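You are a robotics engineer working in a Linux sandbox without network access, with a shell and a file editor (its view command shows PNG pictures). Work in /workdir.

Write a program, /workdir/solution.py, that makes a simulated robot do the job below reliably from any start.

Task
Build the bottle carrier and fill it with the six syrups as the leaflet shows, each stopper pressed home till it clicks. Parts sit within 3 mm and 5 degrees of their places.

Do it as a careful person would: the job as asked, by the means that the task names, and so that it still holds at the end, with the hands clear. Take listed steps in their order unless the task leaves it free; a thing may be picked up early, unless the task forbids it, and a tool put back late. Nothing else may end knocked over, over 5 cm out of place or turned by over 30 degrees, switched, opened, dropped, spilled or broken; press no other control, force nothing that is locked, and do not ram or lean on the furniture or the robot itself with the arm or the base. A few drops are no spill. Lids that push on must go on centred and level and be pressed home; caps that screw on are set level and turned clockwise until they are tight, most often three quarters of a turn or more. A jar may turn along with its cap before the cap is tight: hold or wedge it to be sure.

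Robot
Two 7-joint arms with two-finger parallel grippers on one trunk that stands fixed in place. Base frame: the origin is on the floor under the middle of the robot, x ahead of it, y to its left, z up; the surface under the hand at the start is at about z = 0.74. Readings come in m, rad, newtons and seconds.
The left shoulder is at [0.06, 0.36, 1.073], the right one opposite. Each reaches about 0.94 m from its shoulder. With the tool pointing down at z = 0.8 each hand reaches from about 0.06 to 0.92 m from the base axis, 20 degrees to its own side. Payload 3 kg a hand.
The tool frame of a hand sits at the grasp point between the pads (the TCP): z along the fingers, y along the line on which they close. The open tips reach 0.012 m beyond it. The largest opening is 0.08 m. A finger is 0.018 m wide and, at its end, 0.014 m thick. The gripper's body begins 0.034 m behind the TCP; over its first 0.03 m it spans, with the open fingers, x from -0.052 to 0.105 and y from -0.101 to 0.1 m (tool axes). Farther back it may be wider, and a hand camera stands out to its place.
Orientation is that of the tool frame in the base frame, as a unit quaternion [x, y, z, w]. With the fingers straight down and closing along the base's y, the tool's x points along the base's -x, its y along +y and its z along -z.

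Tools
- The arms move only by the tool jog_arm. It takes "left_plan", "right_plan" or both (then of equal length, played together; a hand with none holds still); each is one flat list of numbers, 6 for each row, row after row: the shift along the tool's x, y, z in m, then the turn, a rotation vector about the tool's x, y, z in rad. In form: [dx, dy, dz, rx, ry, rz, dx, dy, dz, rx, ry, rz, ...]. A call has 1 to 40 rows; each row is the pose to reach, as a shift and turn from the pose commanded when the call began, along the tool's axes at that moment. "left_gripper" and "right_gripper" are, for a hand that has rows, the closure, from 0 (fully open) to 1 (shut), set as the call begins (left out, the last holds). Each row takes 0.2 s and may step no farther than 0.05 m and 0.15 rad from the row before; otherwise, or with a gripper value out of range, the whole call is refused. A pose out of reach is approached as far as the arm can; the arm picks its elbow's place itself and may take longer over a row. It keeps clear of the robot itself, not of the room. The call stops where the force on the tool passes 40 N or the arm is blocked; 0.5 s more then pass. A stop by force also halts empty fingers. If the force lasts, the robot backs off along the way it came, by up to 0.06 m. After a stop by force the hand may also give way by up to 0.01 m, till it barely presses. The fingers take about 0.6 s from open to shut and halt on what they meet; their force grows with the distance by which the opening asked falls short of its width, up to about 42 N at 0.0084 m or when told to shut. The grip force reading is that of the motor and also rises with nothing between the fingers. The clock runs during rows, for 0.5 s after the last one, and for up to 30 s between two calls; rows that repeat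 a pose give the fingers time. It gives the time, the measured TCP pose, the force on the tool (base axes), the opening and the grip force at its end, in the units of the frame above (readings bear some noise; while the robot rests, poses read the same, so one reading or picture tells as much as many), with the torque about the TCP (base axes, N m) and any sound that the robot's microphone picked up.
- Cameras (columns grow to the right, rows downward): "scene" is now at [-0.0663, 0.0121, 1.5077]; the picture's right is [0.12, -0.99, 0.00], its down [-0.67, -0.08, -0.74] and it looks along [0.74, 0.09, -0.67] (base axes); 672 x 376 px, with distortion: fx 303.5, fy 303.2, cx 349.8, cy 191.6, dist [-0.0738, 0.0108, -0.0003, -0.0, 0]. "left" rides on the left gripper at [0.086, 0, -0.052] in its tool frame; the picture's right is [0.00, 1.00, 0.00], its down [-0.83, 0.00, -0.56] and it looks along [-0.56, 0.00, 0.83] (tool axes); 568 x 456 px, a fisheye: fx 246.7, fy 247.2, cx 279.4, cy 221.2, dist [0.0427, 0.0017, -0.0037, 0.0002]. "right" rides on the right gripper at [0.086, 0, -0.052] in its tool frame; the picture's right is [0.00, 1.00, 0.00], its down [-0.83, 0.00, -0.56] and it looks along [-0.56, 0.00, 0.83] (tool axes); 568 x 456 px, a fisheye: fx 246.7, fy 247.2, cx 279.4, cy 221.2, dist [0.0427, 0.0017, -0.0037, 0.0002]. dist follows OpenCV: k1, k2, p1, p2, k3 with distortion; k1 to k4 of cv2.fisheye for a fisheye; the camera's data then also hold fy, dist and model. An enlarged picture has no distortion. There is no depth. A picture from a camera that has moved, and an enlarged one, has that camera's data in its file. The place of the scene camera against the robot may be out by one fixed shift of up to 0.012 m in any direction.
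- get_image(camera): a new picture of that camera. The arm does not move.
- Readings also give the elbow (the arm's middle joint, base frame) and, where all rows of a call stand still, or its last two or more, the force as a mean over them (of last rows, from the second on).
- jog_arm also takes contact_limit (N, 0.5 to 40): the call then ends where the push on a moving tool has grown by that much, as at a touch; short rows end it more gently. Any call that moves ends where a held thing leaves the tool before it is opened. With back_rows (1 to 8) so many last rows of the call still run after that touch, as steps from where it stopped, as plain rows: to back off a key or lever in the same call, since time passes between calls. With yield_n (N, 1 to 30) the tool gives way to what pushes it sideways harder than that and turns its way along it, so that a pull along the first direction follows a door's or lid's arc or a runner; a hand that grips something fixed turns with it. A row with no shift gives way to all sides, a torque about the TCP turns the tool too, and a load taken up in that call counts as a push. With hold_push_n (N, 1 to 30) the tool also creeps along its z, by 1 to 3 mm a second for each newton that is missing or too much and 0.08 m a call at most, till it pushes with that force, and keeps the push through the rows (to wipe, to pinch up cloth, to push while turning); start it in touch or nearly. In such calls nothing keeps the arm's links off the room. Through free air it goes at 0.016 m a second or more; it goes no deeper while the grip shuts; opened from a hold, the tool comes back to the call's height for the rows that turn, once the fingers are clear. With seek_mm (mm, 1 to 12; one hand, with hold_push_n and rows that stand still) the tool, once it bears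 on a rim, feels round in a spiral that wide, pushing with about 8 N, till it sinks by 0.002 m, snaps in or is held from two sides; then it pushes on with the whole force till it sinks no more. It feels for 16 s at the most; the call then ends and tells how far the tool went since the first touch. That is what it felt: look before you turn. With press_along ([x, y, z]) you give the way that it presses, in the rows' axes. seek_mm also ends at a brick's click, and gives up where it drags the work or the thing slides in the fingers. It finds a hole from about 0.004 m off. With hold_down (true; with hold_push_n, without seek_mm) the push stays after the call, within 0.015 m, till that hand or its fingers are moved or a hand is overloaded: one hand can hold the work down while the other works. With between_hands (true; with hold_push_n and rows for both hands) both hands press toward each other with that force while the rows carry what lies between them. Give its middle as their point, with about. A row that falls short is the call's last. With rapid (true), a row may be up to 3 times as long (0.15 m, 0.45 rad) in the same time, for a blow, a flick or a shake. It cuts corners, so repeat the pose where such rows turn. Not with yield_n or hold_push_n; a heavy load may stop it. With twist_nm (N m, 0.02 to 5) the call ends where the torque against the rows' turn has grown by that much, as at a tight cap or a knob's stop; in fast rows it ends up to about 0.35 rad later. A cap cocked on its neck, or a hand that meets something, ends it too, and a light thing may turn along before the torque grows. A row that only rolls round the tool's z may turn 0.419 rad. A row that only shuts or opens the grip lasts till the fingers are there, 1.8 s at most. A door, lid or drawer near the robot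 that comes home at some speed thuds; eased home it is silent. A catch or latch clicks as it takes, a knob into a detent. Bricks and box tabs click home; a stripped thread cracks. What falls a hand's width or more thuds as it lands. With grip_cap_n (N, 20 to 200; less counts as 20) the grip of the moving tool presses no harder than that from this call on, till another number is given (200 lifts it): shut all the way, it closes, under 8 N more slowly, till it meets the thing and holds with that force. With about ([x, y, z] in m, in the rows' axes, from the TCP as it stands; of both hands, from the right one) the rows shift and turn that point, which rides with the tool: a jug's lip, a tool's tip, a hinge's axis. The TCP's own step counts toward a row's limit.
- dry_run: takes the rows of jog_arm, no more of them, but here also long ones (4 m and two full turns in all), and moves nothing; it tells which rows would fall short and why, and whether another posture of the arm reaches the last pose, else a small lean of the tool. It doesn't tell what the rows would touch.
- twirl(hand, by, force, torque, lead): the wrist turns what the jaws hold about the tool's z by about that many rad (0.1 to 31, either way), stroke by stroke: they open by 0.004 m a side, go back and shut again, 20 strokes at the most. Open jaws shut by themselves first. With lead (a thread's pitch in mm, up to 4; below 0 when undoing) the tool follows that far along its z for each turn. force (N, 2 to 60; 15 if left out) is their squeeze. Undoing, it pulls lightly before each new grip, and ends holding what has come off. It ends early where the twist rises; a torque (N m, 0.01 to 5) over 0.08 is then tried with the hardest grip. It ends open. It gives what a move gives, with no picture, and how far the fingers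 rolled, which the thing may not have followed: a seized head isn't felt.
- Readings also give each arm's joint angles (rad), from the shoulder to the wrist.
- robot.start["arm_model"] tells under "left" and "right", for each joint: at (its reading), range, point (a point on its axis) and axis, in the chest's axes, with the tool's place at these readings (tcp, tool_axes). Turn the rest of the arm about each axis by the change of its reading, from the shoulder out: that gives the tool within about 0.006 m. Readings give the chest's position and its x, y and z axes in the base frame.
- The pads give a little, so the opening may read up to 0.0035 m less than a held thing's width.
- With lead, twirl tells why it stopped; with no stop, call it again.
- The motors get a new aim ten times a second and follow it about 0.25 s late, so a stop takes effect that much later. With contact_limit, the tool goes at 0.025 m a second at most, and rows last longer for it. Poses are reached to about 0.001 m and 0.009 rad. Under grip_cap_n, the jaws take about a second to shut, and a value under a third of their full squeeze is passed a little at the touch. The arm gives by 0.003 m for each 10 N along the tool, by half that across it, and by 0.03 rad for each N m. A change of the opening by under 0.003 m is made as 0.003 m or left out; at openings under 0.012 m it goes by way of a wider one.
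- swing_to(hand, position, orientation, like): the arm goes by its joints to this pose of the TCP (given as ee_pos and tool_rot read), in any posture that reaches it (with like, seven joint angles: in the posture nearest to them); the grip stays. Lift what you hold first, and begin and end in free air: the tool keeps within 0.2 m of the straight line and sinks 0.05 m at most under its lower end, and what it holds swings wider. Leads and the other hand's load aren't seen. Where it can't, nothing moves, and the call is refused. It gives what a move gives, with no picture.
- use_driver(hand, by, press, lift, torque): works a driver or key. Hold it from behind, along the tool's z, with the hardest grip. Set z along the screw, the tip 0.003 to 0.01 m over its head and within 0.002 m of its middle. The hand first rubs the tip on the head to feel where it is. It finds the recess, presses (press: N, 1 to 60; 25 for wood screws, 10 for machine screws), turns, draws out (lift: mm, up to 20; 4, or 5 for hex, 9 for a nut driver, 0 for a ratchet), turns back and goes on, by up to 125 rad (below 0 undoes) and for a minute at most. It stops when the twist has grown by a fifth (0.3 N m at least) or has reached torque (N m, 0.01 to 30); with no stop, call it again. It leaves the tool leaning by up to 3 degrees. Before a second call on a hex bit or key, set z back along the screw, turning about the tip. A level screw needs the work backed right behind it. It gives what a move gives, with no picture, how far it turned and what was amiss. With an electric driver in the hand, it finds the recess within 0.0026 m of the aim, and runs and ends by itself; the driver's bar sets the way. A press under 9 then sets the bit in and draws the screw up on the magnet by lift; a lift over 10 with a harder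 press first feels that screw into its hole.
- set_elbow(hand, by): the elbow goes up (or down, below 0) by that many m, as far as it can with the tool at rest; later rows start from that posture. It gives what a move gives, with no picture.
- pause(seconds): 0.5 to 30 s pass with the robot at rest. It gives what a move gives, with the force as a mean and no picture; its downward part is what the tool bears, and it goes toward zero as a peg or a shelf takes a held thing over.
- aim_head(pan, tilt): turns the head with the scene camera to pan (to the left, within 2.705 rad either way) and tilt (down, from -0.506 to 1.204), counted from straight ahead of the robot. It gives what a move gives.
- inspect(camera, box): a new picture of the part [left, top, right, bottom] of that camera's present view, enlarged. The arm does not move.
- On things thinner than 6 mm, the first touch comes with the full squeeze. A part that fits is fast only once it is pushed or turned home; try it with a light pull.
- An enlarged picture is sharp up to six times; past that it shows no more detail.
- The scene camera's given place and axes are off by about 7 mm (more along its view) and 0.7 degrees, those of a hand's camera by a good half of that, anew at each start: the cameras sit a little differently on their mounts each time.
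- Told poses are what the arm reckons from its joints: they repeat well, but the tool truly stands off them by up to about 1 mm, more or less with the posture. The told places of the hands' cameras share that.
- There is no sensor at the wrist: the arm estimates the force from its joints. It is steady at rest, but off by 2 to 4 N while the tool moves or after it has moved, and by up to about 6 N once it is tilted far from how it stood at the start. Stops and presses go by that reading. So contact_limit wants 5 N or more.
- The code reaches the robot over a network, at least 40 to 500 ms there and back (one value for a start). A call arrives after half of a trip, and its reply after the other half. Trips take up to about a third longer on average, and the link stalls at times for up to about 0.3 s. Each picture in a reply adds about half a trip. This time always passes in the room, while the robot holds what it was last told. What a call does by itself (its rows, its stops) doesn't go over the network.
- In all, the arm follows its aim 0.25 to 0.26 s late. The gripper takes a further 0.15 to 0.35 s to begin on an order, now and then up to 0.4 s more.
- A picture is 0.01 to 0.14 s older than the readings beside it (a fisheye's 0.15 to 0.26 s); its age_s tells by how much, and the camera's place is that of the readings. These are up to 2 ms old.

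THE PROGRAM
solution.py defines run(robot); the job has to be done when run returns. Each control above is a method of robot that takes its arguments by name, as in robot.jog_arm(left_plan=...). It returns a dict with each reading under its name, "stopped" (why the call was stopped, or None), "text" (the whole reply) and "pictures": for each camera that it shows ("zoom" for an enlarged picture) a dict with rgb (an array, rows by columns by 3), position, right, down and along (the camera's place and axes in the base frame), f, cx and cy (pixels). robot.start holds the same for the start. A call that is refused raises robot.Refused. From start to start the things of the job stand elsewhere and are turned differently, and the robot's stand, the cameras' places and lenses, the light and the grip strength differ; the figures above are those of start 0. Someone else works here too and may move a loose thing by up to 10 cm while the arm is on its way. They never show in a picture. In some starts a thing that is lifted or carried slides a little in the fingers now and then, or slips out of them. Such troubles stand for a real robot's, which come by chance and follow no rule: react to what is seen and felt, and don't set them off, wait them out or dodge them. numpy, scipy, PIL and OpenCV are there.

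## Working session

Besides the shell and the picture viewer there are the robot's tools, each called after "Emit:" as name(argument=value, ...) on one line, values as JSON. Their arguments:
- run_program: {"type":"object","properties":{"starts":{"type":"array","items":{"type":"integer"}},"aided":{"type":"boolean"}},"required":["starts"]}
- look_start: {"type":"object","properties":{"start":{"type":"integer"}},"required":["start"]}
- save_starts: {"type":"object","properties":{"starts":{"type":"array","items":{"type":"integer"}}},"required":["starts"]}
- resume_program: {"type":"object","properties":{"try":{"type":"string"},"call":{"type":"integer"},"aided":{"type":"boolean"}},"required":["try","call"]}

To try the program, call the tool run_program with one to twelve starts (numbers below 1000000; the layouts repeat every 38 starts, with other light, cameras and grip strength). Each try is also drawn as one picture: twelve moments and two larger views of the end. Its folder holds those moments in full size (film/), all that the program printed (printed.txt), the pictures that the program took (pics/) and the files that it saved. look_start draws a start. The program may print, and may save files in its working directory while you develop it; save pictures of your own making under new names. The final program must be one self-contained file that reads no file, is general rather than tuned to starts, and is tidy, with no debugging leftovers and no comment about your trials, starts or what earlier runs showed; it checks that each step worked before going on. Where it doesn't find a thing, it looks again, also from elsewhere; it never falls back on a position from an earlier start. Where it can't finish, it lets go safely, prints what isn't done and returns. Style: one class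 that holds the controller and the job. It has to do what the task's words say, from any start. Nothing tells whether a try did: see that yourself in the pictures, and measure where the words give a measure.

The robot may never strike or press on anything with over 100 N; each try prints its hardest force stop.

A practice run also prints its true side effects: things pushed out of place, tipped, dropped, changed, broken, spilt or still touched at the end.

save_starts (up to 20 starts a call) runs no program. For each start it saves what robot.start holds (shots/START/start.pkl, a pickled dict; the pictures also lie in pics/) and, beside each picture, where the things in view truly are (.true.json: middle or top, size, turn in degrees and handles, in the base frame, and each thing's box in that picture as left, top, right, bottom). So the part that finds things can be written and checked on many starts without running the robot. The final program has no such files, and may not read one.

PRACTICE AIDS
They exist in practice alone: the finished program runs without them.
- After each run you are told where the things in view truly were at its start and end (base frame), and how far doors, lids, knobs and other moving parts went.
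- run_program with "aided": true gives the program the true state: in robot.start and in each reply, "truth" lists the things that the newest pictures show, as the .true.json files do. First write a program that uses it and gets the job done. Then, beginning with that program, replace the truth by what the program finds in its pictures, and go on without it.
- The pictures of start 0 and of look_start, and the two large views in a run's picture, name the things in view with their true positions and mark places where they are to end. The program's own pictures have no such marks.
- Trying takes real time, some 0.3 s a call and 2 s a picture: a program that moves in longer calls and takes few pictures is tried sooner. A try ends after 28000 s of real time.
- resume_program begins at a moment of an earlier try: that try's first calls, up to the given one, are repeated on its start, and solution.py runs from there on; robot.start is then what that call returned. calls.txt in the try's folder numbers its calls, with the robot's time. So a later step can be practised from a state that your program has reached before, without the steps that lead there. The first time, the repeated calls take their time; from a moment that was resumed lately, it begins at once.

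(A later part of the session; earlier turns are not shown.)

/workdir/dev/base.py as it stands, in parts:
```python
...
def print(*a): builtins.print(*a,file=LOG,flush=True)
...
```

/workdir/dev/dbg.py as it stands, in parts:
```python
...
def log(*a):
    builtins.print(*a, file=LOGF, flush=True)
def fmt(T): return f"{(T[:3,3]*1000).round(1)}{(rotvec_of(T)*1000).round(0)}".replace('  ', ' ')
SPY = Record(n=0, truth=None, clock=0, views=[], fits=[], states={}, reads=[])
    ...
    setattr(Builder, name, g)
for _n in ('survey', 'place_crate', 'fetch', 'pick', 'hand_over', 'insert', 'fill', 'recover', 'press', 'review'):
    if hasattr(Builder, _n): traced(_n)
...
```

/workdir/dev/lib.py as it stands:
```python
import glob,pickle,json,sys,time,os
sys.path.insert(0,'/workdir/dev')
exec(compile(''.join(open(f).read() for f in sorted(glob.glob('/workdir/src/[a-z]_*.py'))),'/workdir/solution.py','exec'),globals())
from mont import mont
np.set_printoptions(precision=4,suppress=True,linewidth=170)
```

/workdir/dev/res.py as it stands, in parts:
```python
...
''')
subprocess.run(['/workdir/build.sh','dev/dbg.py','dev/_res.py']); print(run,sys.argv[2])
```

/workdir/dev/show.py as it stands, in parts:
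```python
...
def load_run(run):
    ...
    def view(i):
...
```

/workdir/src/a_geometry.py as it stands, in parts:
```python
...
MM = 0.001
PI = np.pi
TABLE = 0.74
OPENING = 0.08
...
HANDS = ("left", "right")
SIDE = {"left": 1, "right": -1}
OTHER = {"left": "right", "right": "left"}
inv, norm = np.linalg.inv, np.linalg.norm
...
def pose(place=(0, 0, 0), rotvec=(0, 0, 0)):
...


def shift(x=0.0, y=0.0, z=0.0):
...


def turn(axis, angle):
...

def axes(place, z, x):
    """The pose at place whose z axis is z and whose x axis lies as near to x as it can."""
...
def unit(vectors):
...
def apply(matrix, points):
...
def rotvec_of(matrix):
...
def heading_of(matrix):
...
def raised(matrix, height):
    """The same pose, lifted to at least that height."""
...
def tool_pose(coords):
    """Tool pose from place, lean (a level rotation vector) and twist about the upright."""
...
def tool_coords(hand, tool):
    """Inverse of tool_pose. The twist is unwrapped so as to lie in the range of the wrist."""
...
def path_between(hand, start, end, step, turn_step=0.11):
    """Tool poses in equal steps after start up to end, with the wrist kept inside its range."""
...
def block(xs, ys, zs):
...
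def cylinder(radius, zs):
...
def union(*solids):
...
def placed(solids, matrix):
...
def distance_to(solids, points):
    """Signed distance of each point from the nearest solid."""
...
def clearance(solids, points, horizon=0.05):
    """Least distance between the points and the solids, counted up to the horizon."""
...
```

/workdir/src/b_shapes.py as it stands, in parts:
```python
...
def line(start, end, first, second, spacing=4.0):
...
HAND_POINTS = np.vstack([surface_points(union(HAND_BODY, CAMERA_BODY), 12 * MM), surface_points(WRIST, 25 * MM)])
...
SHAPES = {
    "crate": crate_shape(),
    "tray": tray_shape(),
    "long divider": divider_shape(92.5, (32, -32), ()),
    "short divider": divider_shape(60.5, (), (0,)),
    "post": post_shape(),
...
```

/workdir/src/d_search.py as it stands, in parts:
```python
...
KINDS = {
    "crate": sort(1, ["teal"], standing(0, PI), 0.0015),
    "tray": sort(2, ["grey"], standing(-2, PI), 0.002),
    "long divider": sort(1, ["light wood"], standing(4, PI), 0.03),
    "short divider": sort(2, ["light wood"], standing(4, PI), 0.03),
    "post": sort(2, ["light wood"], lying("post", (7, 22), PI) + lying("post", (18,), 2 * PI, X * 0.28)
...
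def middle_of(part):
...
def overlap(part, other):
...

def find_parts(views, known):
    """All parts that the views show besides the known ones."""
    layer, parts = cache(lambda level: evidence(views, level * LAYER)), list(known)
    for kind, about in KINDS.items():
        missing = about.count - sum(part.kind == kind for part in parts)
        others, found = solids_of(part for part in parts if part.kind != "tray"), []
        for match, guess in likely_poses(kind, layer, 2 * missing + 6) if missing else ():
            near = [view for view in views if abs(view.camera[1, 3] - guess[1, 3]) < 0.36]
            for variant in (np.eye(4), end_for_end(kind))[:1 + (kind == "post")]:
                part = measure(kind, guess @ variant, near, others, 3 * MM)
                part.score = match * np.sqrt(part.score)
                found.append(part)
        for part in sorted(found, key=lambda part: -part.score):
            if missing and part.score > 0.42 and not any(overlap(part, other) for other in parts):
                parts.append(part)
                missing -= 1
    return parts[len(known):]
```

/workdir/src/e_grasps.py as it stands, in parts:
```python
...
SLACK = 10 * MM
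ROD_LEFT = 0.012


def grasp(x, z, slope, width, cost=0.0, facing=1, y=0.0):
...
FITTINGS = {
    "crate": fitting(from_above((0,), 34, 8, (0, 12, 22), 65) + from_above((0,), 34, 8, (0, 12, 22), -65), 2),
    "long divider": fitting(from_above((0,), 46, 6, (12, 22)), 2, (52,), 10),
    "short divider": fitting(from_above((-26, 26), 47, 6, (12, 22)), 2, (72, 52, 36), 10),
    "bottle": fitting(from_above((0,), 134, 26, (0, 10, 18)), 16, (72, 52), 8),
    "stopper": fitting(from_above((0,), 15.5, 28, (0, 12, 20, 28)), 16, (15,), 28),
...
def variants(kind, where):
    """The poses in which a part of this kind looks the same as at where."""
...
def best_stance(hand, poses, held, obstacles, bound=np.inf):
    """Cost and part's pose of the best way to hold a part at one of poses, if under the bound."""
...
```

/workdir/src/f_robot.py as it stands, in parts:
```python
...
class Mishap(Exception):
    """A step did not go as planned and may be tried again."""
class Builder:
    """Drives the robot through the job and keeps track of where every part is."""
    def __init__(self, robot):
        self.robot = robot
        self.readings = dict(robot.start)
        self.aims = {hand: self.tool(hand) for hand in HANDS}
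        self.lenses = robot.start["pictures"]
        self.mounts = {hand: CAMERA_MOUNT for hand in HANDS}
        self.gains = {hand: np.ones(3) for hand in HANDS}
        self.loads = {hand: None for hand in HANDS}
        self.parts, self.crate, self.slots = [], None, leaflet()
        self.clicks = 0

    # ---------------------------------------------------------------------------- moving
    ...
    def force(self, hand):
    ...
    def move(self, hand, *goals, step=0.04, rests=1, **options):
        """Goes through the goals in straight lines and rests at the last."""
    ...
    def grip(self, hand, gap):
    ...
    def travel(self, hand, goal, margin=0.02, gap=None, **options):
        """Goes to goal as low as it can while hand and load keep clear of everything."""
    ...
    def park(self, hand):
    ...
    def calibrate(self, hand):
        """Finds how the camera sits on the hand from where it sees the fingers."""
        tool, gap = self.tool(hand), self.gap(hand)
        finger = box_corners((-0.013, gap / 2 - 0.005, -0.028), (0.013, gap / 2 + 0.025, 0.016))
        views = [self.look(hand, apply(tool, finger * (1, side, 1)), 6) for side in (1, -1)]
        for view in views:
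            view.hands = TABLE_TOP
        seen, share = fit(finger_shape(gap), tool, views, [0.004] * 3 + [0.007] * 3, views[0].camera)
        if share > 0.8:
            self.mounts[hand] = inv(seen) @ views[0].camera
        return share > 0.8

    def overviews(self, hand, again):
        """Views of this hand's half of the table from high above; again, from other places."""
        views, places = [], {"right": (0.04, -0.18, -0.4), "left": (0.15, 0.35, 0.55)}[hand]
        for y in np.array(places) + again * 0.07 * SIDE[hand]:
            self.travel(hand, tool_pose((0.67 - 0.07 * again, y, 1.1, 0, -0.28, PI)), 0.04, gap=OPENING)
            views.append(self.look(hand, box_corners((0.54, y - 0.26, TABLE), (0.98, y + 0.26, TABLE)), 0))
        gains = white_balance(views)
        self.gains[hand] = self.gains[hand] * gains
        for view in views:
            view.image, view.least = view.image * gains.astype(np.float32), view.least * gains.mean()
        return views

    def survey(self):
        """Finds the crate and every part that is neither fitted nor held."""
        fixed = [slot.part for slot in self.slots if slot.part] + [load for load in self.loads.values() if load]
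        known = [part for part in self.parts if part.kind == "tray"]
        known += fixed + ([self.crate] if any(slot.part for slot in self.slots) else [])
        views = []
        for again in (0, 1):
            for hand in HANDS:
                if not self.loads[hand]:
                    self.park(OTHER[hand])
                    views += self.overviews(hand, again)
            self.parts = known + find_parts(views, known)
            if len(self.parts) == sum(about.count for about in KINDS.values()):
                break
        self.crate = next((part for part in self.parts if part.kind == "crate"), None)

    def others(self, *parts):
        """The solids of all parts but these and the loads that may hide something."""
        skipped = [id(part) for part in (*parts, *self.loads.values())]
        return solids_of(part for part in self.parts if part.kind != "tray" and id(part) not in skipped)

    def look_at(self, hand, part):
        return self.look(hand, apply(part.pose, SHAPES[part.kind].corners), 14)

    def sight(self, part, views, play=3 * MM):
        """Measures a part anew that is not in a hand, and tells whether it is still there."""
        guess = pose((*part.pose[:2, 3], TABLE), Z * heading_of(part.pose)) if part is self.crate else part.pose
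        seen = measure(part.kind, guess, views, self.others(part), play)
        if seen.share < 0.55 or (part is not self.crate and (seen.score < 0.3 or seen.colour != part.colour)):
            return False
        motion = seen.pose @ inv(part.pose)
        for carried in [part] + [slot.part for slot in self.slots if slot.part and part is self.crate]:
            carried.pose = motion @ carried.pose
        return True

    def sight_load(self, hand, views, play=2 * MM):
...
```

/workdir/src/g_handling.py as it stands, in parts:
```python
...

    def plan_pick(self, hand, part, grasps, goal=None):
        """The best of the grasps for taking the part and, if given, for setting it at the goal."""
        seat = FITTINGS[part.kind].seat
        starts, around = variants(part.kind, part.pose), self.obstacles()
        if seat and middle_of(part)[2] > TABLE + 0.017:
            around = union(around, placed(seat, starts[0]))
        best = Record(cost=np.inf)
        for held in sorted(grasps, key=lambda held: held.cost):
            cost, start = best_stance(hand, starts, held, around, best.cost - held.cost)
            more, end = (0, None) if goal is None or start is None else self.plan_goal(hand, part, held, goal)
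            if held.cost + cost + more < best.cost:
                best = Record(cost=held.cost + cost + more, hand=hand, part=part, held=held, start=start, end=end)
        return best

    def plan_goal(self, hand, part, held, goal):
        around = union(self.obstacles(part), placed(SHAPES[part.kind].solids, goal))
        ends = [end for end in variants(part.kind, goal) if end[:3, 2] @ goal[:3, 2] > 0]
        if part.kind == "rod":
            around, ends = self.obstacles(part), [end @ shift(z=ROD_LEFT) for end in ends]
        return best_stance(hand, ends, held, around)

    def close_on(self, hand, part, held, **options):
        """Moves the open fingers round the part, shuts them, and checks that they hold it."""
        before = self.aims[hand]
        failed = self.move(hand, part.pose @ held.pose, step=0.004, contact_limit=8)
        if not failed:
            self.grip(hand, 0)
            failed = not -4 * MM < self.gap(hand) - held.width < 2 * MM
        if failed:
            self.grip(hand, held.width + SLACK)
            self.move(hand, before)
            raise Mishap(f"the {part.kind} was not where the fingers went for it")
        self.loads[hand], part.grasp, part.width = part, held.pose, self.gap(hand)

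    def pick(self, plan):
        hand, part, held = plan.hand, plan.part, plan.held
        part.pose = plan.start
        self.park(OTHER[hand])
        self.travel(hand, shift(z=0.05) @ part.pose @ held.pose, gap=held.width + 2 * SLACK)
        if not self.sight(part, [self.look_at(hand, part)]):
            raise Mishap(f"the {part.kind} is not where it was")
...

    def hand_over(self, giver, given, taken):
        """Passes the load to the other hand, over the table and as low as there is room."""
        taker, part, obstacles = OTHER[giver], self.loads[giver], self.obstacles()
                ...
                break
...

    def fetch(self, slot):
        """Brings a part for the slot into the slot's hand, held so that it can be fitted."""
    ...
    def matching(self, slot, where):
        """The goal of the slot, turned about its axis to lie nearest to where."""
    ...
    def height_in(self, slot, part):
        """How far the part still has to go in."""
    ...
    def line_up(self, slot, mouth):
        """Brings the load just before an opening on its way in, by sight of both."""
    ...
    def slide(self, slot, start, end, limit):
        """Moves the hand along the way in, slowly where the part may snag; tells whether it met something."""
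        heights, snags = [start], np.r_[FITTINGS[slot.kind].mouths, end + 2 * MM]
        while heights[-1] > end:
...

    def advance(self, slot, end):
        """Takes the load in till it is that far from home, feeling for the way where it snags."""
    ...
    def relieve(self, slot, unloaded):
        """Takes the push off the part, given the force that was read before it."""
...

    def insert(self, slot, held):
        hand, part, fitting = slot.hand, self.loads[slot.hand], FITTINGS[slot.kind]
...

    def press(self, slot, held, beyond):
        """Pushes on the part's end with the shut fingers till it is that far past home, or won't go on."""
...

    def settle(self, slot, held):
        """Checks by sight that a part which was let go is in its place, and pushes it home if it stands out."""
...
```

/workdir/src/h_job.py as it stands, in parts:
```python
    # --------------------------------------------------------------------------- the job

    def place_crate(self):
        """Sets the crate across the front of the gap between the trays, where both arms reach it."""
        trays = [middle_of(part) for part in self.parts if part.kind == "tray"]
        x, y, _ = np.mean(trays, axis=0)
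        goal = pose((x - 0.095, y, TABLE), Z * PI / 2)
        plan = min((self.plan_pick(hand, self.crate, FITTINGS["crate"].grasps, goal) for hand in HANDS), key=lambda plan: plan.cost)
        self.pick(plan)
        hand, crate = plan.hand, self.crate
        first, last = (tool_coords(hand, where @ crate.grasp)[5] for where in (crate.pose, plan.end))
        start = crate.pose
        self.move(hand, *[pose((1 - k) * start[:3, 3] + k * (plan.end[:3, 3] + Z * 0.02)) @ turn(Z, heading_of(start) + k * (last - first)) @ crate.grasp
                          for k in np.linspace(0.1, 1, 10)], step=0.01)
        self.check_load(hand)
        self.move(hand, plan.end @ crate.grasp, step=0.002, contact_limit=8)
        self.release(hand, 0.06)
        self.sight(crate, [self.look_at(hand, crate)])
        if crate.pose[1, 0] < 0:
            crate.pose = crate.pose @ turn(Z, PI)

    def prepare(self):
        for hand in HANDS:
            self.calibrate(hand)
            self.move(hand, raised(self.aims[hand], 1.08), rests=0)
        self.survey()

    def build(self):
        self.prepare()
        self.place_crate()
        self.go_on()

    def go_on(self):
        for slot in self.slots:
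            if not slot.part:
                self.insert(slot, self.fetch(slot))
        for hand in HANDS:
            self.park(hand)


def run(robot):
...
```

Emit:
run_program(starts=[0], aided=true)

```text
start 0: the program ran to its end; ended at 165 s after 46 calls; force stops 0; side effects: none; picture: runs/013_start0/film.png
truly, at the start (base frame, m): carrier crate middle [0.8, 0.142, 0.77], turned 68.0 degrees; handle post middle [0.77, -0.184, 0.762], turned 0.0 degrees; locking peg middle [0.61, -0.169, 0.761], turned -90.0 degrees; short divider middle [0.662, -0.041, 0.78], turned 0.0 degrees; handle post middle [0.797, -0.29, 0.762], turned 167.0 degrees; locking peg middle [0.611, -0.254, 0.761], turned -90.0 degrees; short divider middle [0.818, -0.041, 0.78], turned 0.0 degrees; long divider middle [0.77, -0.081, 0.78], turned 0.0 degrees; handle rod middle [0.77, -0.122, 0.764], turned 0.0 degrees; raspberry syrup bottle middle [0.62, 0.555, 0.826], turned -90.0 degrees; raspberry syrup bottle middle [0.8, 0.555, 0.826], turned -90.0 degrees; quince syrup bottle middle [0.71, 0.555, 0.826], turned -90.0 degrees; quince syrup bottle middle [0.71, 0.46, 0.826], turned -90.0 degrees; mint syrup bottle middle [0.8, 0.46, 0.826], turned -90.0 degrees; mint syrup bottle middle [0.62, 0.46, 0.826], turned -90.0 degrees; cork stopper middle [0.615, 0.385, 0.758], turned -90.0 degrees
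truly, at the end (base frame, m): carrier crate middle [0.8, 0.142, 0.77], turned 68.0 degrees; handle post middle [0.77, -0.184, 0.762], turned 0.0 degrees; locking peg middle [0.61, -0.169, 0.761], turned -90.0 degrees; short divider middle [0.662, -0.041, 0.78], turned 0.0 degrees; handle post middle [0.797, -0.29, 0.762], turned 167.0 degrees; locking peg middle [0.611, -0.254, 0.761], turned -90.0 degrees; short divider middle [0.818, -0.041, 0.78], turned 0.0 degrees; long divider middle [0.77, -0.081, 0.78], turned 0.0 degrees; handle rod middle [0.77, -0.122, 0.764], turned 0.0 degrees; raspberry syrup bottle middle [0.62, 0.555, 0.826], turned -90.0 degrees; raspberry syrup bottle middle [0.8, 0.555, 0.826], turned -90.0 degrees; quince syrup bottle middle [0.71, 0.555, 0.826], turned -90.0 degrees; quince syrup bottle middle [0.71, 0.46, 0.826], turned -90.0 degrees; mint syrup bottle middle [0.8, 0.46, 0.826], turned -90.0 degrees; mint syrup bottle middle [0.62, 0.46, 0.826], turned -90.0 degrees; cork stopper middle [0.615, 0.385, 0.758], turned -90.0 degrees
```

```bash
cd /workdir && grep -v '^#' runs/013_start0/log.txt | sed 's/, / /g' | cut -c1-150; grep 'leant\|stopped' runs/013_start0/log.txt
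```

```text
>> high [0.002 0.106 -0.01 1.895 0.511 1.196 -1.784] [0.1761 0.3609 1.378]
>> peg [0.002 0.251 0.012 2.037 0.593 0.939 -1.932] [0.2181 0.3589 1.359]
>> rest [0.003 0.251 0.012 2.037 0.593 0.941 -1.932] [0.2181 0.3589 1.359]
>> rest [0.003 0.251 0.012 2.037 0.593 0.941 -1.932] [0.2181 0.3589 1.359]
>> down [1.11 0.67 -1.285 1.977 1.161 1.344 -2.229] [0.2261 0.2032 1.3057]

>> rest [1.11 0.668 -1.283 1.977 1.159 1.344 -2.227] [0.2261 0.2032 1.3057]
>> slide [1.105 0.663 -1.276 1.977 1.154 1.339 -2.225] [0.2261 0.2049 1.307]
>> updown [1.108 0.667 -1.279 1.977 1.157 1.342 -2.227] [0.226 0.2039 1.3069]
>> up [0.667 0.325 -0.703 2.014 0.806 1.054 -2.059] [0.2189 0.303 1.3521]
>> updown [0.649 0.321 -0.684 2.016 0.801 1.049 -2.056] [0.2189 0.3051 1.353]
>> roll [0.672 0.206 -0.632 2.196 0.99 0.703 -2.335] [0.1919 0.317 1.3688]
>> roll- [0.565 0.483 -0.675 1.775 0.738 1.421 -1.881] [0.2601 0.294 1.3231]
>> park [0.377 -0.546 -0.639 2.424 -0.337 1.187 -0.056] [-0.022 0.445 1.377]
>> peg [0.874 0.407 -0.942 2.005 0.915 1.122 -2.122] [0.22 0.2731 1.344]
>> face [0.972 0.487 -0.644 1.805 1.859 1.309 0.99] [0.217 0.2181 1.322]
>> peg [0.824 0.384 -0.881 2.007 0.887 1.103 -2.107] [0.2201 0.281 1.3458]
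>> peg2 [0.962 0.401 -0.817 1.976 0.929 1.016 -1.939] [0.2101 0.25 1.3418]
>> down [0.559 0.963 -1.04 1.197 0.801 1.393 -0.396] [0.3382 0.2702 1.2192]
>> down [1.517 0.716 -1.295 1.848 0.75 1.18 -0.035] [0.1511 0.1401 1.297]
>> down [1.227 0.574 -1.426 2.075 0.658 1.075 -0.522] [0.1981 0.2169 1.3319]
>> high [0.485 0.311 -0.014 1.658 0.501 1.011 -1.332] [0.216 -0.279 1.3491]
>> peg [0.504 0.445 -0.01 1.789 0.616 0.768 -1.496] [0.2449 -0.2589 1.323]
>> rest [0.504 0.445 -0.012 1.789 0.614 0.768 -1.496] [0.2449 -0.2589 1.323]
>> rest [0.504 0.442 -0.01 1.794 0.616 0.766 -1.496] [0.2441 -0.2592 1.323]
>> down [1.347 0.77 -1.091 1.73 1.269 1.166 -1.766] [0.1862 -0.135 1.273]

>> rest [1.347 0.77 -1.089 1.73 1.267 1.166 -1.766] [0.186 -0.1349 1.274]
>> slide [1.344 0.763 -1.082 1.731 1.262 1.159 -1.766] [0.186 -0.1361 1.2751]
>> updown [1.342 0.768 -1.087 1.728 1.267 1.169 -1.77] [0.1871 -0.136 1.2729]
>> up [0.803 0.473 -0.358 1.77 0.798 0.853 -1.592] [0.2291 -0.227 1.3189]
>> updown [0.771 0.469 -0.321 1.773 0.782 0.843 -1.587] [0.231 -0.23 1.3189]
>> roll [0.81 0.4 -0.264 1.946 0.887 0.44 -1.799] [0.2108 -0.2328 1.3328]
>> roll- [0.677 0.595 -0.314 1.538 0.778 1.23 -1.433] [0.265 -0.228 1.2912]
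>> park [0.319 -0.52 -0.592 2.423 -0.3 1.182 -0.089] [-0.0179 -0.4341 1.3809]
>> peg [0.824 0.475 -0.38 1.772 0.813 0.855 -1.6] [0.2271 -0.225 1.319]
>> face [0.555 0.316 -0.408 1.962 1.616 1.398 0.911] [0.2219 -0.298 1.3499]
>> peg [0.799 0.475 -0.354 1.768 0.796 0.855 -1.592] [0.2291 -0.2271 1.3191]
>> peg2 [0.674 0.349 -0.384 1.943 0.782 0.88 -1.772] [0.2199 -0.2719 1.344]
>> down [0.442 0.836 -0.78 1.218 0.574 1.304 -0.314] [0.3322 -0.2958 1.2411]
>> down [1.257 0.424 -0.913 1.88 0.393 1.026 0.178] [0.1761 -0.2129 1.3401]
>> down [0.993 0.253 -1.107 2.107 0.284 0.939 -0.272] [0.185 -0.3039 1.37]
```

```bash
cd /workdir && cat > dev/arm.py <<'E'
from show import *
MODEL=pickle.load(open('/workdir/shots/0/start.pkl','rb'))['arm_model']
def links(h,q):
    m=MODEL[h]; F=shift(z=1.073); P=[];A=[]
    for at,p,a,x in zip(m['at'],m['point'],m['axis'],q):
        A.append(F[:3,:3]@a); P.append(apply(F,p)); F=F@pose(p)@turn(a,x-at)@pose(-np.array(p))
    T=np.eye(4); T[:3,:3]=np.array(m['tool_axes']).T; T[:3,3]=m['tcp']
    return np.array(P),np.array(A),F@T
def swivel(h,q):
    P,A,T=links(h,q); d=unit(P[4]-P[0]); up=unit(Z-d*d[2]); out=np.cross(up,d)*SIDE[h]; e=P[3]-P[0]
    return np.degrees(np.arctan2(e@out,e@up))
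def jac(h,q):
    P,A,T=links(h,q); return np.vstack([np.cross(A,T[:3,3]-P).T,A.T]),T
def goto(h,q,G):
    for _ in range(3):
        J,T=jac(h,q); e=np.r_[G[:3,3]-T[:3,3],rotvec_of(G@inv(T))]; q=q+J.T@np.linalg.solve(J@J.T+1e-5*np.eye(6),e)
    return q
def follow(h,q,*goals):
    for G in goals:
        for T in path_between(h,links(h,q)[2],G,0.01,0.04): q=goto(h,q,T)
    return q
def set_swivel(h,q,deg):
    G=links(h,q)[2]
    for _ in range(400):
        n=np.linalg.svd(jac(h,q)[0])[2][-1]; s=swivel(h,q)
        if abs(s-deg)<0.4: break
        q=min((goto(h,q+k*0.02*n,G) for k in (1,-1)),key=lambda x:abs(swivel(h,x)-deg))
    return q
def forearm(h,q):
    P,A,T=links(h,q); a=A[5]*-SIDE[h]; f=unit(P[4]-P[3])
    return placed(union(cylinder(56,(-45,125)),block((-200,0),(-40,40),(40,125))),axes(P[4],a,A[4]*-SIDE[h]))
if __name__=='__main__':
    for r in ('10','11','12'):
        d,_=load_run(r)
        print([(k,*[round(swivel(h,st['readings'][h+'_joint angles'])) for h in HANDS]) for k,st in d['states'].items()])
    d,_=load_run('13'); q=np.array(MODEL['left']['at']); out=[]
    for r in d['reads']:
        if r['moved']==['left']:
            G=pose(r['left_ee_pos'],Rotation.from_quat(r['left_tool_rot']).as_rotvec()); q=follow('left',q,G); out.append((round(swivel('left',r['left_joint angles'])),round(swivel('left',q)))); q=np.array(r['left_joint angles'])
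    print(out)
    for h in HANDS:
        s=SIDE[h]; post=placed(SHAPES['post'].solids,pose((0.644,0.1+s*0.1038,0.748),Z*PI/2)); pts=apply(pose((0.644,0.1+s*0.1038,0.748),Z*PI/2),SHAPES['post'].points)
        for roll in (0,0.15,0.3):
            G=pose((0.644,0.1+s*0.139,0.778))@turn(Y,-roll)@axes((0,0,0),(0,-s*np.sin(.47),-np.cos(.47)),s*Y)
            q=follow(h,np.array(MODEL[h]['at']),raised(G,1.1),G)
            print(h,roll,round(swivel(h,q)),[(sw,round(1000*distance_to(forearm(h,set_swivel(h,q,sw)),pts).min())) for sw in (-10,0,10,20,30)])
        P=tool_pose((0.45,0.5*s,1.1,0,0,0)); q=follow(h,np.array(MODEL[h]['at']),P)
        for sw in (0,15,25): 
            q2=set_swivel(h,q,sw); print('park',sw,q2.round(2),links(h,q2)[0][3].round(2),round(swivel(h,follow(h,q2,raised(G,1.1),G))))
E
python3 dev/arm.py
```

```text
[(23, -2, 0), (36, 7, 4), (66, -1, 23), (86, -1, 3), (116, -1, 19), (141, 10, -6), (161, 7, -6)]
[(161, 7, -6), (184, 7, -6), (204, 5, -6), (224, 6, -6), (244, 4, -6), (274, 6, -6), (305, 5, -6), (329, 6, -6), (359, 4, -6), (380, 4, -6), (404, 4, -6), (440, -3, 36), (471, 5, -25)]
[(404, 4, -6), (435, -6, 36), (457, 9, -25)]
[(0, 0), (0, 0), (0, 0), (0, 0), (-37, 0), (-37, -37), (-37, -37), (-37, -37), (-12, -37), (-12, -12), (-7, -7), (-17, -17), (22, 23), (-19, -16), (-17, -17), (-17, -16), (-10, -10), (-17, -16), (-17, -17), (-46, -48), (-41, -39), (-34, -34), (-39, -38)]
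left 0 5 [(-10, -23), (0, -23), (10, -21), (20, -8), (30, 17)]
left 0.15 5 [(-10, -24), (0, -24), (10, -22), (20, -7), (30, 36)]
left 0.3 6 [(-10, -20), (0, -21), (10, -21), (20, -18), (30, 38)]
park 0 [-0.34 -0.43 -0.01  2.44 -0.    1.13 -0.34] [0.01 0.34 1.39] 6
park 15 [ 0.18 -0.48 -0.47  2.43 -0.23  1.16 -0.15] [-0.01  0.41  1.39] -17
park 25 [ 0.44 -0.57 -0.69  2.42 -0.38  1.2  -0.03] [-0.02  0.46  1.37] 31
right 0 10 [(-10, -18), (0, -12), (10, 0), (20, 22), (30, 55)]
right 0.15 13 [(-10, -15), (0, -9), (10, 5), (20, 39), (30, 94)]
right 0.3 18 [(-10, -15), (0, -13), (10, -6), (20, 25), (30, 139)]
park 0 [-0.33 -0.43 -0.01  2.44 -0.    1.13 -0.34] [ 0.01 -0.34  1.39] 20
park 15 [ 0.17 -0.48 -0.46  2.43 -0.23  1.16 -0.15] [-0.01 -0.41  1.39] -1
park 25 [ 0.44 -0.57 -0.69  2.42 -0.38  1.2  -0.03] [-0.02 -0.46  1.37] -19
```

```bash
cd /workdir && cat > dev/t.py <<'E'
from arm import *
for h in HANDS:
    s=SIDE[h]
    for cx,cy in ((0.63,0.17),(0.69,0.17),(0.63,0.0),(0.69,0.0)):
        W=pose((cx,cy+s*0.1038,0.748),Z*PI/2); pts=apply(W,SHAPES['post'].points)
        G=pose((cx,cy+s*0.139,0.778))@axes((0,0,0),(0,-s*np.sin(.47),-np.cos(.47)),s*Y)
        H=shift(y=s*0.04)@raised(G,1.07); q=follow(h,np.array(MODEL[h]['at']),H); out=[]
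        for sw in (25,35,45):
            q1=set_swivel(h,q,sw); q2=follow(h,q1,shift(y=s*0.04)@G,G)
            out.append((sw,round(swivel(h,q2)),round(1000*distance_to(forearm(h,q2),pts).min())))
            if sw==35: k=q1.round(2)
        print(h,cx,cy,round(swivel(h,q)),out,k)
E
python3 dev/t.py
```

```text
left 0.63 0.17 0 [(25, 34, 18), (35, 39, 30), (45, 45, 44)] [-1.43  0.57  1.5   1.99 -0.12  1.08 -1.47]
left 0.69 0.17 1 [(25, 33, 12), (35, 40, 26), (45, 47, 39)] [-1.12  0.61  1.23  1.75 -0.11  1.14 -1.48]
left 0.63 0.0 1 [(25, 33, 48), (35, 38, 64), (45, 44, 80)] [-1.11  0.58  1.47  2.   -0.16  0.93 -1.19]
left 0.69 0.0 3 [(25, 33, 40), (35, 39, 55), (45, 47, 70)] [-0.83  0.62  1.21  1.76 -0.15  1.   -1.23]
right 0.63 0.17 4 [(25, 32, 76), (35, 38, 92), (45, 46, 105)] [-0.58  0.62  1.24  1.81 -0.23  0.86 -0.93]
right 0.69 0.17 7 [(25, 30, 63), (35, 39, 79), (45, 47, 92)] [-0.37  0.7   1.04  1.55 -0.21  0.96 -0.99]
right 0.63 0.0 0 [(25, 33, 48), (35, 38, 63), (45, 44, 79)] [-1.11  0.57  1.47  2.   -0.15  0.92 -1.19]
right 0.69 0.0 1 [(25, 32, 39), (35, 39, 55), (45, 47, 70)] [-0.83  0.62  1.22  1.76 -0.15  1.   -1.23]
```

```bash
cd /workdir && python3 - <<'E'
def sub(f,a,b):
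    s=open(f).read(); assert s.count(a)==1,(f,a,s.count(a)); open(f,'w').write(s.replace(a,b))
s=open('src/g_handling.py').read()
i,j=s.index('    def plan_pick('),s.index('    def hand_over(')
s=s[:i]+'''    def plan_pick(self, hand, part, grasps, goal=None):
        """The best of the grasps for taking the part and, if given, for setting it at the goal.

        A post that lies on its edge may be taken askew, since the fingers roll it into line.
        """
        seat = FITTINGS[part.kind].seat
        starts, around = variants(part.kind, part.pose), self.obstacles()
        if seat and middle_of(part)[2] > TABLE + 0.017:
            around = union(around, placed(seat, starts[0]))
        best = Record(cost=np.inf)
        for skew in (0, 0.1, -0.1, 0.2, -0.2) if part.kind == "post" else (0,):
            for held in sorted(grasps, key=lambda held: held.cost):
                base = held.cost + 6 * abs(skew)
                cost, start = best_stance(hand, [start @ turn(Z, skew) for start in starts], held, around, best.cost - base)
                more, end = (0, None) if goal is None or start is None else self.plan_goal(hand, part, held, goal)
                if base + cost + more < best.cost:
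                    best = Record(cost=base + cost + more, hand=hand, part=part, held=held, start=start, skew=skew, end=end)
        return best

    def plan_goal(self, hand, part, held, goal):
        around = union(self.obstacles(part), placed(SHAPES[part.kind].solids, goal))
        ends = [end for end in variants(part.kind, goal) if end[:3, 2] @ goal[:3, 2] > 0]
        if part.kind == "rod":
            around, ends = self.obstacles(part), [end @ shift(z=ROD_LEFT) for end in ends]
        return best_stance(hand, ends, held, around)

    def close_on(self, hand, part, held):
        """Moves the open fingers round the part, shuts them, and checks that they hold it."""
        before, target = self.aims[hand], part.pose @ held.pose
        if self.move(hand, target, step=0.004, contact_limit=8):
            self.move(hand, self.aims[hand] @ shift(z=-0.5 * MM), rests=0)
        arrived = norm(self.tool(hand)[:3, 3] - target[:3, 3]) < 3.5 * MM
        if arrived:
            self.grip(hand, 0)
        if not arrived or not -3.5 * MM < self.gap(hand) - held.width < 2 * MM:
            self.grip(hand, held.width + SLACK)
            self.move(hand, before)
            raise Mishap(f"the {part.kind} was not where the fingers went for it")
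        self.loads[hand], part.grasp, part.width = part, held.pose, self.gap(hand)

    def pick(self, plan):
        hand, part, held = plan.hand, plan.part, plan.held
        part.pose = plan.start @ turn(Z, -plan.skew)
        self.park(OTHER[hand])
        self.travel(hand, shift(z=0.05) @ plan.start @ held.pose, gap=held.width + 2 * SLACK)
        if not self.sight(part, [self.look_at(hand, part)]):
            self.forget(part)
            raise Mishap(f"the {part.kind} is not where it was")
        part.origin, part.pose = part.pose, part.pose @ turn(Z, plan.skew)
        self.move(hand, shift(z=0.03) @ part.pose @ held.pose, gap=held.width + SLACK, rests=0)
        self.close_on(hand, part, held)
        self.move(hand, shift(z=0.02) @ self.aims[hand], step=0.005, rests=0)
        self.check_load(hand)

    def forget(self, part):
        """Strikes a part off the list, so that it is sought anew, and doubts what looks like it there."""
        self.parts = [other for other in self.parts if other is not part]
        self.doubts.append(part)

    def holds(self, hand):
        return self.loads[hand] is not None and abs(self.gap(hand) - self.loads[hand].width) < 2.5 * MM

    def check_load(self, hand):
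        if not self.holds(hand):
            raise Mishap(f"the {self.loads[hand].kind} slipped out of the fingers")

    def release(self, hand, back=0.035):
        part, self.loads[hand] = self.loads[hand], None
        self.grip(hand, part.width + SLACK)
        self.move(hand, self.aims[hand] @ shift(z=-back), step=0.012)

    def put_down(self, hand):
        """Sets the load back where it lay, or on a free spot of the table, and lets go."""
        part, obstacles = self.loads[hand], self.obstacles()
        model, held = SHAPES[part.kind], Record(pose=part.grasp, width=part.width)
        level = shift(z=TABLE + 0.5 * MM - apply(part.origin, model.points)[:, 2].min()) @ part.origin
        spots = [pose((x, y, 0) - middle_of(Record(kind=part.kind, pose=level)) * (1, 1, 0)) @ level
                 for x in (0.78, 0.7, 0.84) for y in self.crate.pose[1, 3] + np.arange(0, 0.5, 0.06) * SIDE[hand]]
        for where in [part.origin] + [spot for spot in spots if clearance(obstacles, apply(shift(z=0.003) @ spot, model.points)) > 0.002]:
            ends = [end for end in variants(part.kind, where) if end[:3, 2] @ where[:3, 2] > 0]
            end = best_stance(hand, ends, held, obstacles)[1]
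            if end is not None:
                self.travel(hand, shift(z=0.03) @ end @ part.grasp)
                self.move(hand, shift(z=-0.001) @ end @ part.grasp, step=0.002, contact_limit=6)
                self.release(hand)
                return
        raise Mishap(f"there is no room to put the {part.kind} down")

'''+s[j:]
s=s.replace('''np.r_[FITTINGS[slot.kind].mouths, end + 2 * MM]''','''np.r_[FITTINGS[slot.kind].mouths, 0, end]''')
i,j=s.index('    def insert('),s.index('    def press(')
s=s[:i]+'''    def withdraw(self, slot, mouth):
        """Draws the load straight back till it is clear of an opening."""
        way = mouth + 0.012 - self.height_in(slot, self.loads[slot.hand])
        if way > 0:
            self.move(slot.hand, pose(self.goal(slot)[:3, 2] * way) @ self.aims[slot.hand], step=0.004)

    def enter(self, slot, mouth, end):
        """Takes the load through an opening, on to that far from home."""
        for _ in range(3):
            self.line_up(slot, mouth)
            if self.advance(slot, end):
                return
            self.withdraw(slot, mouth)
        raise Mishap(f"the {slot.kind} does not go in")

    def swing_elbow_out(self, hand, tool):
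        """Takes a posture over that pose in which the forearm keeps away from the posts."""
        above = raised(tool, 1.09)
        self.travel(hand, above, 0.04)
        turned = Rotation.from_matrix(above[:3, :3]).as_quat()
        self.readings = self.robot.swing_to(hand=hand, position=above[:3, 3].tolist(), orientation=turned.tolist(), like=ELBOW_OUT)
        self.aims[hand] = self.tool(hand)

    def insert(self, slot, held):
        hand, part, fitting = slot.hand, self.loads[slot.hand], FITTINGS[slot.kind]
        end = self.plan_goal(hand, part, held, self.goal(slot))[1]
        if end is None:
            raise Mishap(f"the place of the {slot.kind} is out of reach")
        before = self.matching(slot, end) @ shift(z=fitting.mouths[0] + 0.02) @ part.grasp
        if slot.kind == "peg":
            self.swing_elbow_out(hand, before)
        self.travel(hand, before, 0.015, step=0.03)
        unloaded, clicks = self.force(hand), self.clicks
        try:
            for mouth, end in zip(fitting.mouths, (fitting.mouths[1] + 8 * MM, ROD_LEFT) if slot.kind == "rod" else (0,)):
                self.enter(slot, mouth, end)
        except Mishap:
            if self.holds(hand):
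                self.withdraw(slot, fitting.mouths[0])
            raise
        if slot.kind == "stopper" and self.clicks == clicks:
            self.slide(slot, 0, -0.012, fitting.push - 4)
        self.relieve(slot, unloaded)
        self.release(hand)
        slot.part, slot.locked = part, slot.kind != "stopper" or self.clicks > clicks
        self.settle(slot, held)

'''+s[j:]
open('src/g_handling.py','w').write(s)
sub('src/e_grasps.py','ROD_LEFT = 0.012\n','ROD_LEFT = 0.012\nELBOW_OUT = [-1.3, 0.7, 1.55, 1.85, -0.3, 1.1, -1.2]\n')
sub('src/f_robot.py','''        self.clicks = 0
''','''        self.calibrated, self.doubts, self.clicks = set(), [], 0
''')
sub('src/f_robot.py','''        if share > 0.8:
            self.mounts[hand] = inv(seen) @ views[0].camera
        return share > 0.8
''','''        if share > 0.8:
            self.mounts[hand] = inv(seen) @ views[0].camera
            self.calibrated.add(hand)
''')
sub('src/f_robot.py','''        tool, gap = self.tool(hand), self.gap(hand)
        finger =''','''        if hand in self.calibrated:
            return
        tool, gap = self.tool(hand), self.gap(hand)
        finger =''')
sub('src/f_robot.py','''0.04, gap=OPENING)
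''','''0.04, gap=OPENING)
            self.calibrate(hand)
''')
s=open('src/f_robot.py').read()
i,j=s.index('    def survey('),s.index('    def others(')
s=s[:i]+'''    def survey(self):
        """Checks that the known parts are still there, and finds the others."""
        views = []
        for again in (0, 1):
            for hand in HANDS:
                self.park(OTHER[hand])
                views += self.overviews(hand, again)
            fitted = [id(slot.part) for slot in self.slots]
            for part in [part for part in self.parts if part.kind != "tray" and id(part) not in fitted]:
                if not self.sight(part, views_of(views, part.pose)):
                    self.parts = [other for other in self.parts if other is not part]
            self.parts += find_parts(views, self.parts, self.doubts)
            if len(self.parts) == sum(about.count for about in KINDS.values()):
                break
        crate = next((part for part in self.parts if part.kind == "crate"), None)
        if crate is None:
            raise Mishap("the crate is not to be seen")
        if self.crate not in (None, crate):
            self.shift_crate(min(variants("crate", crate.pose), key=lambda where: norm(where - self.crate.pose)))
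            crate.pose = self.crate.pose
        self.crate = crate

    def shift_crate(self, where):
        motion = where @ inv(self.crate.pose)
        for part in [self.crate] + [slot.part for slot in self.slots if slot.part]:
            part.pose = motion @ part.pose

'''+s[j:]
s=s.replace('''        motion = seen.pose @ inv(part.pose)
        for carried in [part] + [slot.part for slot in self.slots if slot.part and part is self.crate]:
            carried.pose = motion @ carried.pose
        return True
''','''        if part is self.crate:
            self.shift_crate(seen.pose)
        part.pose = seen.pose
        return True
''').replace("if self.crate not in (None, crate):","if self.crate is not None and self.crate is not crate:")
open('src/f_robot.py','w').write(s)
sub('src/d_search.py','''def find_parts(views, known):
    """All parts that the views show besides the known ones."""''','''def views_of(views, where):
    return [view for view in views if abs(view.camera[1, 3] - where[1, 3]) < 0.36]


def find_parts(views, known, doubts=()):
    """All parts that the views show besides the known ones; those like the doubts are taken last."""''')
sub('src/d_search.py','''            near = [view for view in views if abs(view.camera[1, 3] - guess[1, 3]) < 0.36]
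''','')
sub('src/d_search.py','guess @ variant, near, others','guess @ variant, views_of(views, guess), others')
sub('src/d_search.py','''key=lambda part: -part.score):''','''key=lambda part: sum(doubt.kind == kind and overlap(part, doubt) for doubt in doubts) - part.score):''')
open('src/h_job.py','w').write('''    # --------------------------------------------------------------------------- the job

    def place_crate(self):
        """Sets the crate across the front of the gap between the trays, where both arms reach it."""
        trays, crate = [middle_of(part) for part in self.parts if part.kind == "tray"], self.crate
        if len(trays) < 2:
            raise Mishap("a tray is not to be seen")
        inside = [slot.part for slot in self.slots if slot.part]
        around, outline = self.obstacles(crate, *inside), SHAPES["crate"].points + Z * 0.006
        goals = [pose(np.mean(trays, axis=0) * (1, 1, 0) + (x, y, TABLE), Z * PI / 2)
                 for x in (-0.095, -0.07, -0.045, -0.02) for y in (0, -0.02, 0.02)]
        goal = max(goals, key=lambda goal: clearance(around, apply(goal, outline), 0.005))
        if not inside and (norm((crate.pose - goal)[:2, 3]) > 0.015 or abs(crate.pose[0, 0]) > 0.08):
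            self.carry_crate(goal)
        if not inside and crate.pose[1, 0] < 0:
            crate.pose = crate.pose @ turn(Z, PI)

    def carry_crate(self, goal):
        crate = self.crate
        plan = min((self.plan_pick(hand, crate, FITTINGS["crate"].grasps, goal) for hand in HANDS), key=lambda plan: plan.cost)
        if plan.cost == np.inf:
            raise Mishap("the crate can't be reached")
        self.pick(plan)
        hand, start = plan.hand, crate.pose
        first, last = (tool_coords(hand, where @ crate.grasp)[5] for where in (start, plan.end))
        way = [pose((1 - k) * start[:3, 3] + k * (plan.end[:3, 3] + Z * 0.02), Z * (heading_of(start) + k * (last - first)))
               for k in np.linspace(0.1, 1, 10)]
        if self.move(hand, *[where @ crate.grasp for where in way], step=0.01):
            raise Mishap("the crate did not get to its place")
        self.move(hand, plan.end @ crate.grasp, step=0.002, contact_limit=8)
        self.release(hand, 0.06)
        if not self.sight(crate, [self.look_at(hand, crate)]):
            raise Mishap("the crate is not where it was set down")

    def empty_hands(self):
        """Puts down what is still held, forgets what was lost, and lifts the hands."""
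        for hand in HANDS:
            if self.holds(hand):
                self.put_down(hand)
            self.loads[hand] = None
        for hand in HANDS:
            if self.aims[hand][2, 3] < 1.08:
                self.move(hand, raised(self.aims[hand], 1.08), rests=0)

    def build(self):
        for hand in HANDS:
            self.calibrate(hand)
        for _ in range(8):
            try:
                self.empty_hands()
                self.survey()
                self.place_crate()
                self.go_on()
                break
            except (Mishap, self.robot.Refused) as mishap:
                print(f"Trouble: {mishap}.")
        for hand in HANDS:
            self.park(hand)
        for slot in self.slots:
            if not slot.part:
                print(f"Not done: the {slot.kind} is not fitted.")

    def go_on(self):
        for slot in self.slots:
            if not slot.part:
                self.insert(slot, self.fetch(slot))


def run(robot):
    Builder(robot).build()

''')
sub('dev/dbg.py',"def fmt(T)","def print(*a): builtins.print(*a, f'@{SPY.n}'); log('!!', *a)\ndef fmt(T)")
sub('dev/dbg.py',"'recover', 'press', 'review')","'put_down', 'press', 'review', 'carry_crate')")
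E
cat > dev/fake.py <<'E'
# kinematic stand-in: runs the whole job on surveyed layouts without physics or vision
from arm import *
import lib
class Robot:
    class Refused(Exception): pass
    def __init__(s):
        s.q={h:np.array(MODEL[h]['at']) for h in HANDS}; s.cmd={h:links(h,s.q[h])[2] for h in HANDS}; s.gap={h:.08 for h in HANDS}; s.t=0; s.n=0; s.worst={}; s.tag=''
        s.start=dict(s.read(),pictures=None)
    def read(s):
        r=dict(stopped=None,heard='snap' if s.tag=='stopper' else None,text='')
        for h in HANDS:
            P,A,T=links(h,s.q[h]); r.update({h+'_ee_pos':T[:3,3],h+'_tool_rot':Rotation.from_matrix(T[:3,:3]).as_quat(),h+'_finger_gap':s.gap[h],h+'_force':[0,0,0],h+'_joint angles':s.q[h],h+'_elbow':P[3]})
        return r
    def note(s,k,v):
        if v<s.worst.get(k,(9,))[0]: s.worst[k]=(v,s.tag+str(s.idx))
    def jog_arm(s,**k):
        for h in HANDS:
            if h+'_plan' not in k: continue
            if h+'_gripper' in k: s.gap[h]=max((1-k[h+'_gripper'])*.08,s.width if k[h+'_gripper']==1 else 0)
            base=s.cmd[h]; rows=np.reshape(k[h+'_plan'],(-1,6)); s.t+=.2*len(rows)+.6; s.n+=1; assert len(rows)<=40
            for r in rows:
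                G=base@pose(r[:3],r[3:]); d=inv(s.cmd[h])@G; assert norm(d[:3,3])<=.05 and norm(rotvec_of(d))<=.15,d
                far=norm(d[:3,3])>.003 or norm(rotvec_of(d))>.01
                s.cmd[h]=G; s.q[h]=goto(h,s.q[h],G); R=np.array(MODEL[h]['range'])
                if not far: continue
                m=np.minimum(s.q[h]-R[:,0],R[:,1]-s.q[h])
                for j in range(7): s.note(f'q{j+1}',m[j])
                parts=[p for p in s.b.parts if not any(p is l for l in s.b.loads.values()) and p.kind!='tray']
                s.note('fore',distance_to(forearm(h,s.q[h]),np.vstack([apply(p.pose,SHAPES[p.kind].points[::2]) for p in parts])).min())
                s.note('hand',clearance(s.b.obstacles(),apply(G,HAND_POINTS)))
                sw=swivel(h,s.q[h]); s.note('sw-',sw/100); s.note('sw+',-sw/100)
        return s.read()
    def swing_to(s,hand,position,orientation,like):
        G=pose(position,Rotation.from_quat(orientation).as_rotvec()); q=np.array(like)
        q=follow(hand,q,G); s.q[hand]=q; s.cmd[hand]=G; s.out.append(f'sw{swivel(hand,q):.0f}'); return s.read()
class B(Builder):
    def look(s,*a): return None
    def sight(s,*a): return True
    def sight_load(s,*a): return True
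    def close_on(s,hand,part,held): s.robot.width=held.width; Builder.close_on(s,hand,part,held)
    def pick(s,p): s.robot.out.append(f"{p.part.kind[:2]}{p.cost:.1f}/{np.degrees(p.held.slope):.0f}"+(f'k{p.skew}' if p.skew else '')); Builder.pick(s,p)
    def press(s,slot,held,beyond): s.robot.width=0; Builder.press(s,slot,held,beyond); slot.part.pose=s.matching(slot,slot.part.pose)
lib.fit=lambda m,g,*a,**k:(g,1.0); lib.log=lambda *a:0; lib.fmt=fmt
def play(parts,verbose=True):
    r=Robot(); b=B(r); r.b=b; r.out=[]; r.idx=0; b.parts=parts; b.crate=b.parts[0]; t0=time.time()
    try:
        b.empty_hands(); b.place_crate()
        for r.idx,sl in enumerate(b.slots): r.tag=sl.kind; b.insert(sl,b.fetch(sl))
    except Mishap as m: r.out.append(f'XXX {m}')
    print(*r.out,f'{r.t:.0f}s/{r.n}/{time.time()-t0:.0f}s'); print('    ',*[f'{k}:{v*(1000 if k in("fore","hand") else 100):.0f}@{t}' for k,(v,t) in r.worst.items() if k[0]!='q' or v<.25])
if __name__=='__main__':
  for s in map(int,sys.argv[1:]):
    parts=pickle.load(open(f'/workdir/dev/parts{s}.pkl','rb'))
    for p in parts: p.pose=shift(z=max(0.0,TABLE-apply(p.pose,SHAPES[p.kind].points)[:,2].min()))@p.pose
    print(s,end=' '); play(parts)
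E
python3 dev/fake.py 0 2 3 6 8 10 15 19
```

```text
0 cr0.0/90 lo0.7/78 sh0.6/78 sh0.8/68 bo0.0/90 bo0.1/90 bo0.0/90 bo0.0/90 bo0.0/90 bo0.3/80 st0.0/90 st0.0/90 st0.0/90 st0.0/90 st0.3/78 st0.9/62 po3.1/0 po1.2/14 pe3.2/0 sw46 pe2.0/27 sw41 ro0.1/16 689s/275/15s
     q1:17@peg17 q2:22@post15 q3:16@post16 fore:1@stopper14 hand:6@peg18 sw-:-25@peg17 sw+:-82@post15
2 cr0.0/90 lo0.5/78 sh0.4/78 sh0.6/78 bo0.0/90 bo0.1/90 bo0.0/90 bo0.0/90 bo0.0/90 bo0.3/80 st0.0/90 st0.0/90 st0.0/90 st0.0/90 st0.3/78 st0.9/62 po3.0/0 po6.3/0 pe3.1/0 sw46 pe2.0/27 sw40 ro0.1/16 731s/291/15s
     q2:9@post16 fore:4@stopper14 hand:5@peg18 sw-:-13@post15 sw+:-94@post16
3 cr0.0/90 lo0.4/78 sh0.4/78 sh0.4/78 bo0.0/90 bo0.1/90 bo0.0/90 bo0.0/90 bo0.0/90 bo0.3/80 st0.0/90 st0.0/90 st0.0/90 st0.0/90 st0.3/78 st1.0/62 po3.0/0 po1.6/20 pe3.3/0 sw45 pe2.0/27 sw40 ro0.1/16 690s/275/12s
     fore:17@stopper14 hand:6@peg18 sw-:-22@peg17 sw+:-46@peg17
6 cr0.0/90 lo0.7/78 sh0.4/78 sh1.2/68 bo0.3/80 bo0.5/80 bo0.0/90 bo0.0/90 bo0.0/90 bo0.5/80 st0.3/78 st0.0/90 st0.0/90 st0.3/78 st0.8/70 st2.1/62 po3.3/-12 po8.4/-12k-0.1 pe3.1/0 sw46 pe2.0/27 sw44 ro0.3/16 737s/291/13s
     q1:-38@peg17 q2:14@post15 q3:-24@peg18 fore:-5@stopper12 hand:6@peg18 sw-:-29@post16 sw+:-86@post15
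8 cr0.0/90 lo0.4/78 sh0.4/78 sh0.4/78 bo0.0/90 bo0.2/90 bo0.0/90 bo0.0/90 bo0.0/90 bo0.3/80 st0.0/90 st0.0/90 st0.0/90 st0.0/90 st0.3/78 st1.1/62 po3.0/0 po1.3/14 pe3.1/0 sw45 pe2.0/27 sw41 ro0.1/16 683s/274/12s
     fore:23@stopper14 hand:5@peg18 sw-:-15@post15 sw+:-45@peg17
10 cr0.0/90 lo0.6/78 sh0.4/78 sh1.1/68 bo0.3/80 bo0.5/80 bo0.0/90 bo0.0/90 bo0.0/90 bo0.4/80 st0.3/78 st0.0/90 st0.3/78 st0.3/78 st0.9/62 XXX no stopper can be reached 416s/177/7s
     fore:19@stopper12 hand:14@bottle4 sw-:-7@short divider1 sw+:-18@short divider2
15 cr0.1/90 lo0.4/78 sh0.4/78 sh0.4/78 bo0.0/90 bo0.0/90 bo0.0/90 bo0.0/90 bo0.0/90 bo0.0/90 st0.0/90 st0.0/90 st0.0/90 st0.0/90 st0.3/78 st1.1/62 po3.0/0 po6.5/0 pe3.2/0 sw43 pe2.0/27 sw41 ro0.1/16 722s/290/12s
     q2:15@post16 fore:49@stopper12 hand:6@peg18 sw-:-13@post15 sw+:-91@post16
19 cr0.0/90 lo0.4/78 sh0.4/78 sh0.5/78 bo0.0/90 bo0.1/90 bo0.0/90 bo0.0/90 bo0.0/90 bo0.3/80 st0.0/90 st0.0/90 st0.0/90 st0.0/90 st0.3/78 st0.9/62 po3.0/0 po6.2/0 pe3.3/0 sw46 pe2.1/27 sw40 ro0.1/16 729s/291/13s
     fore:17@stopper14 hand:7@peg17 sw-:-14@post15 sw+:-83@post16
```

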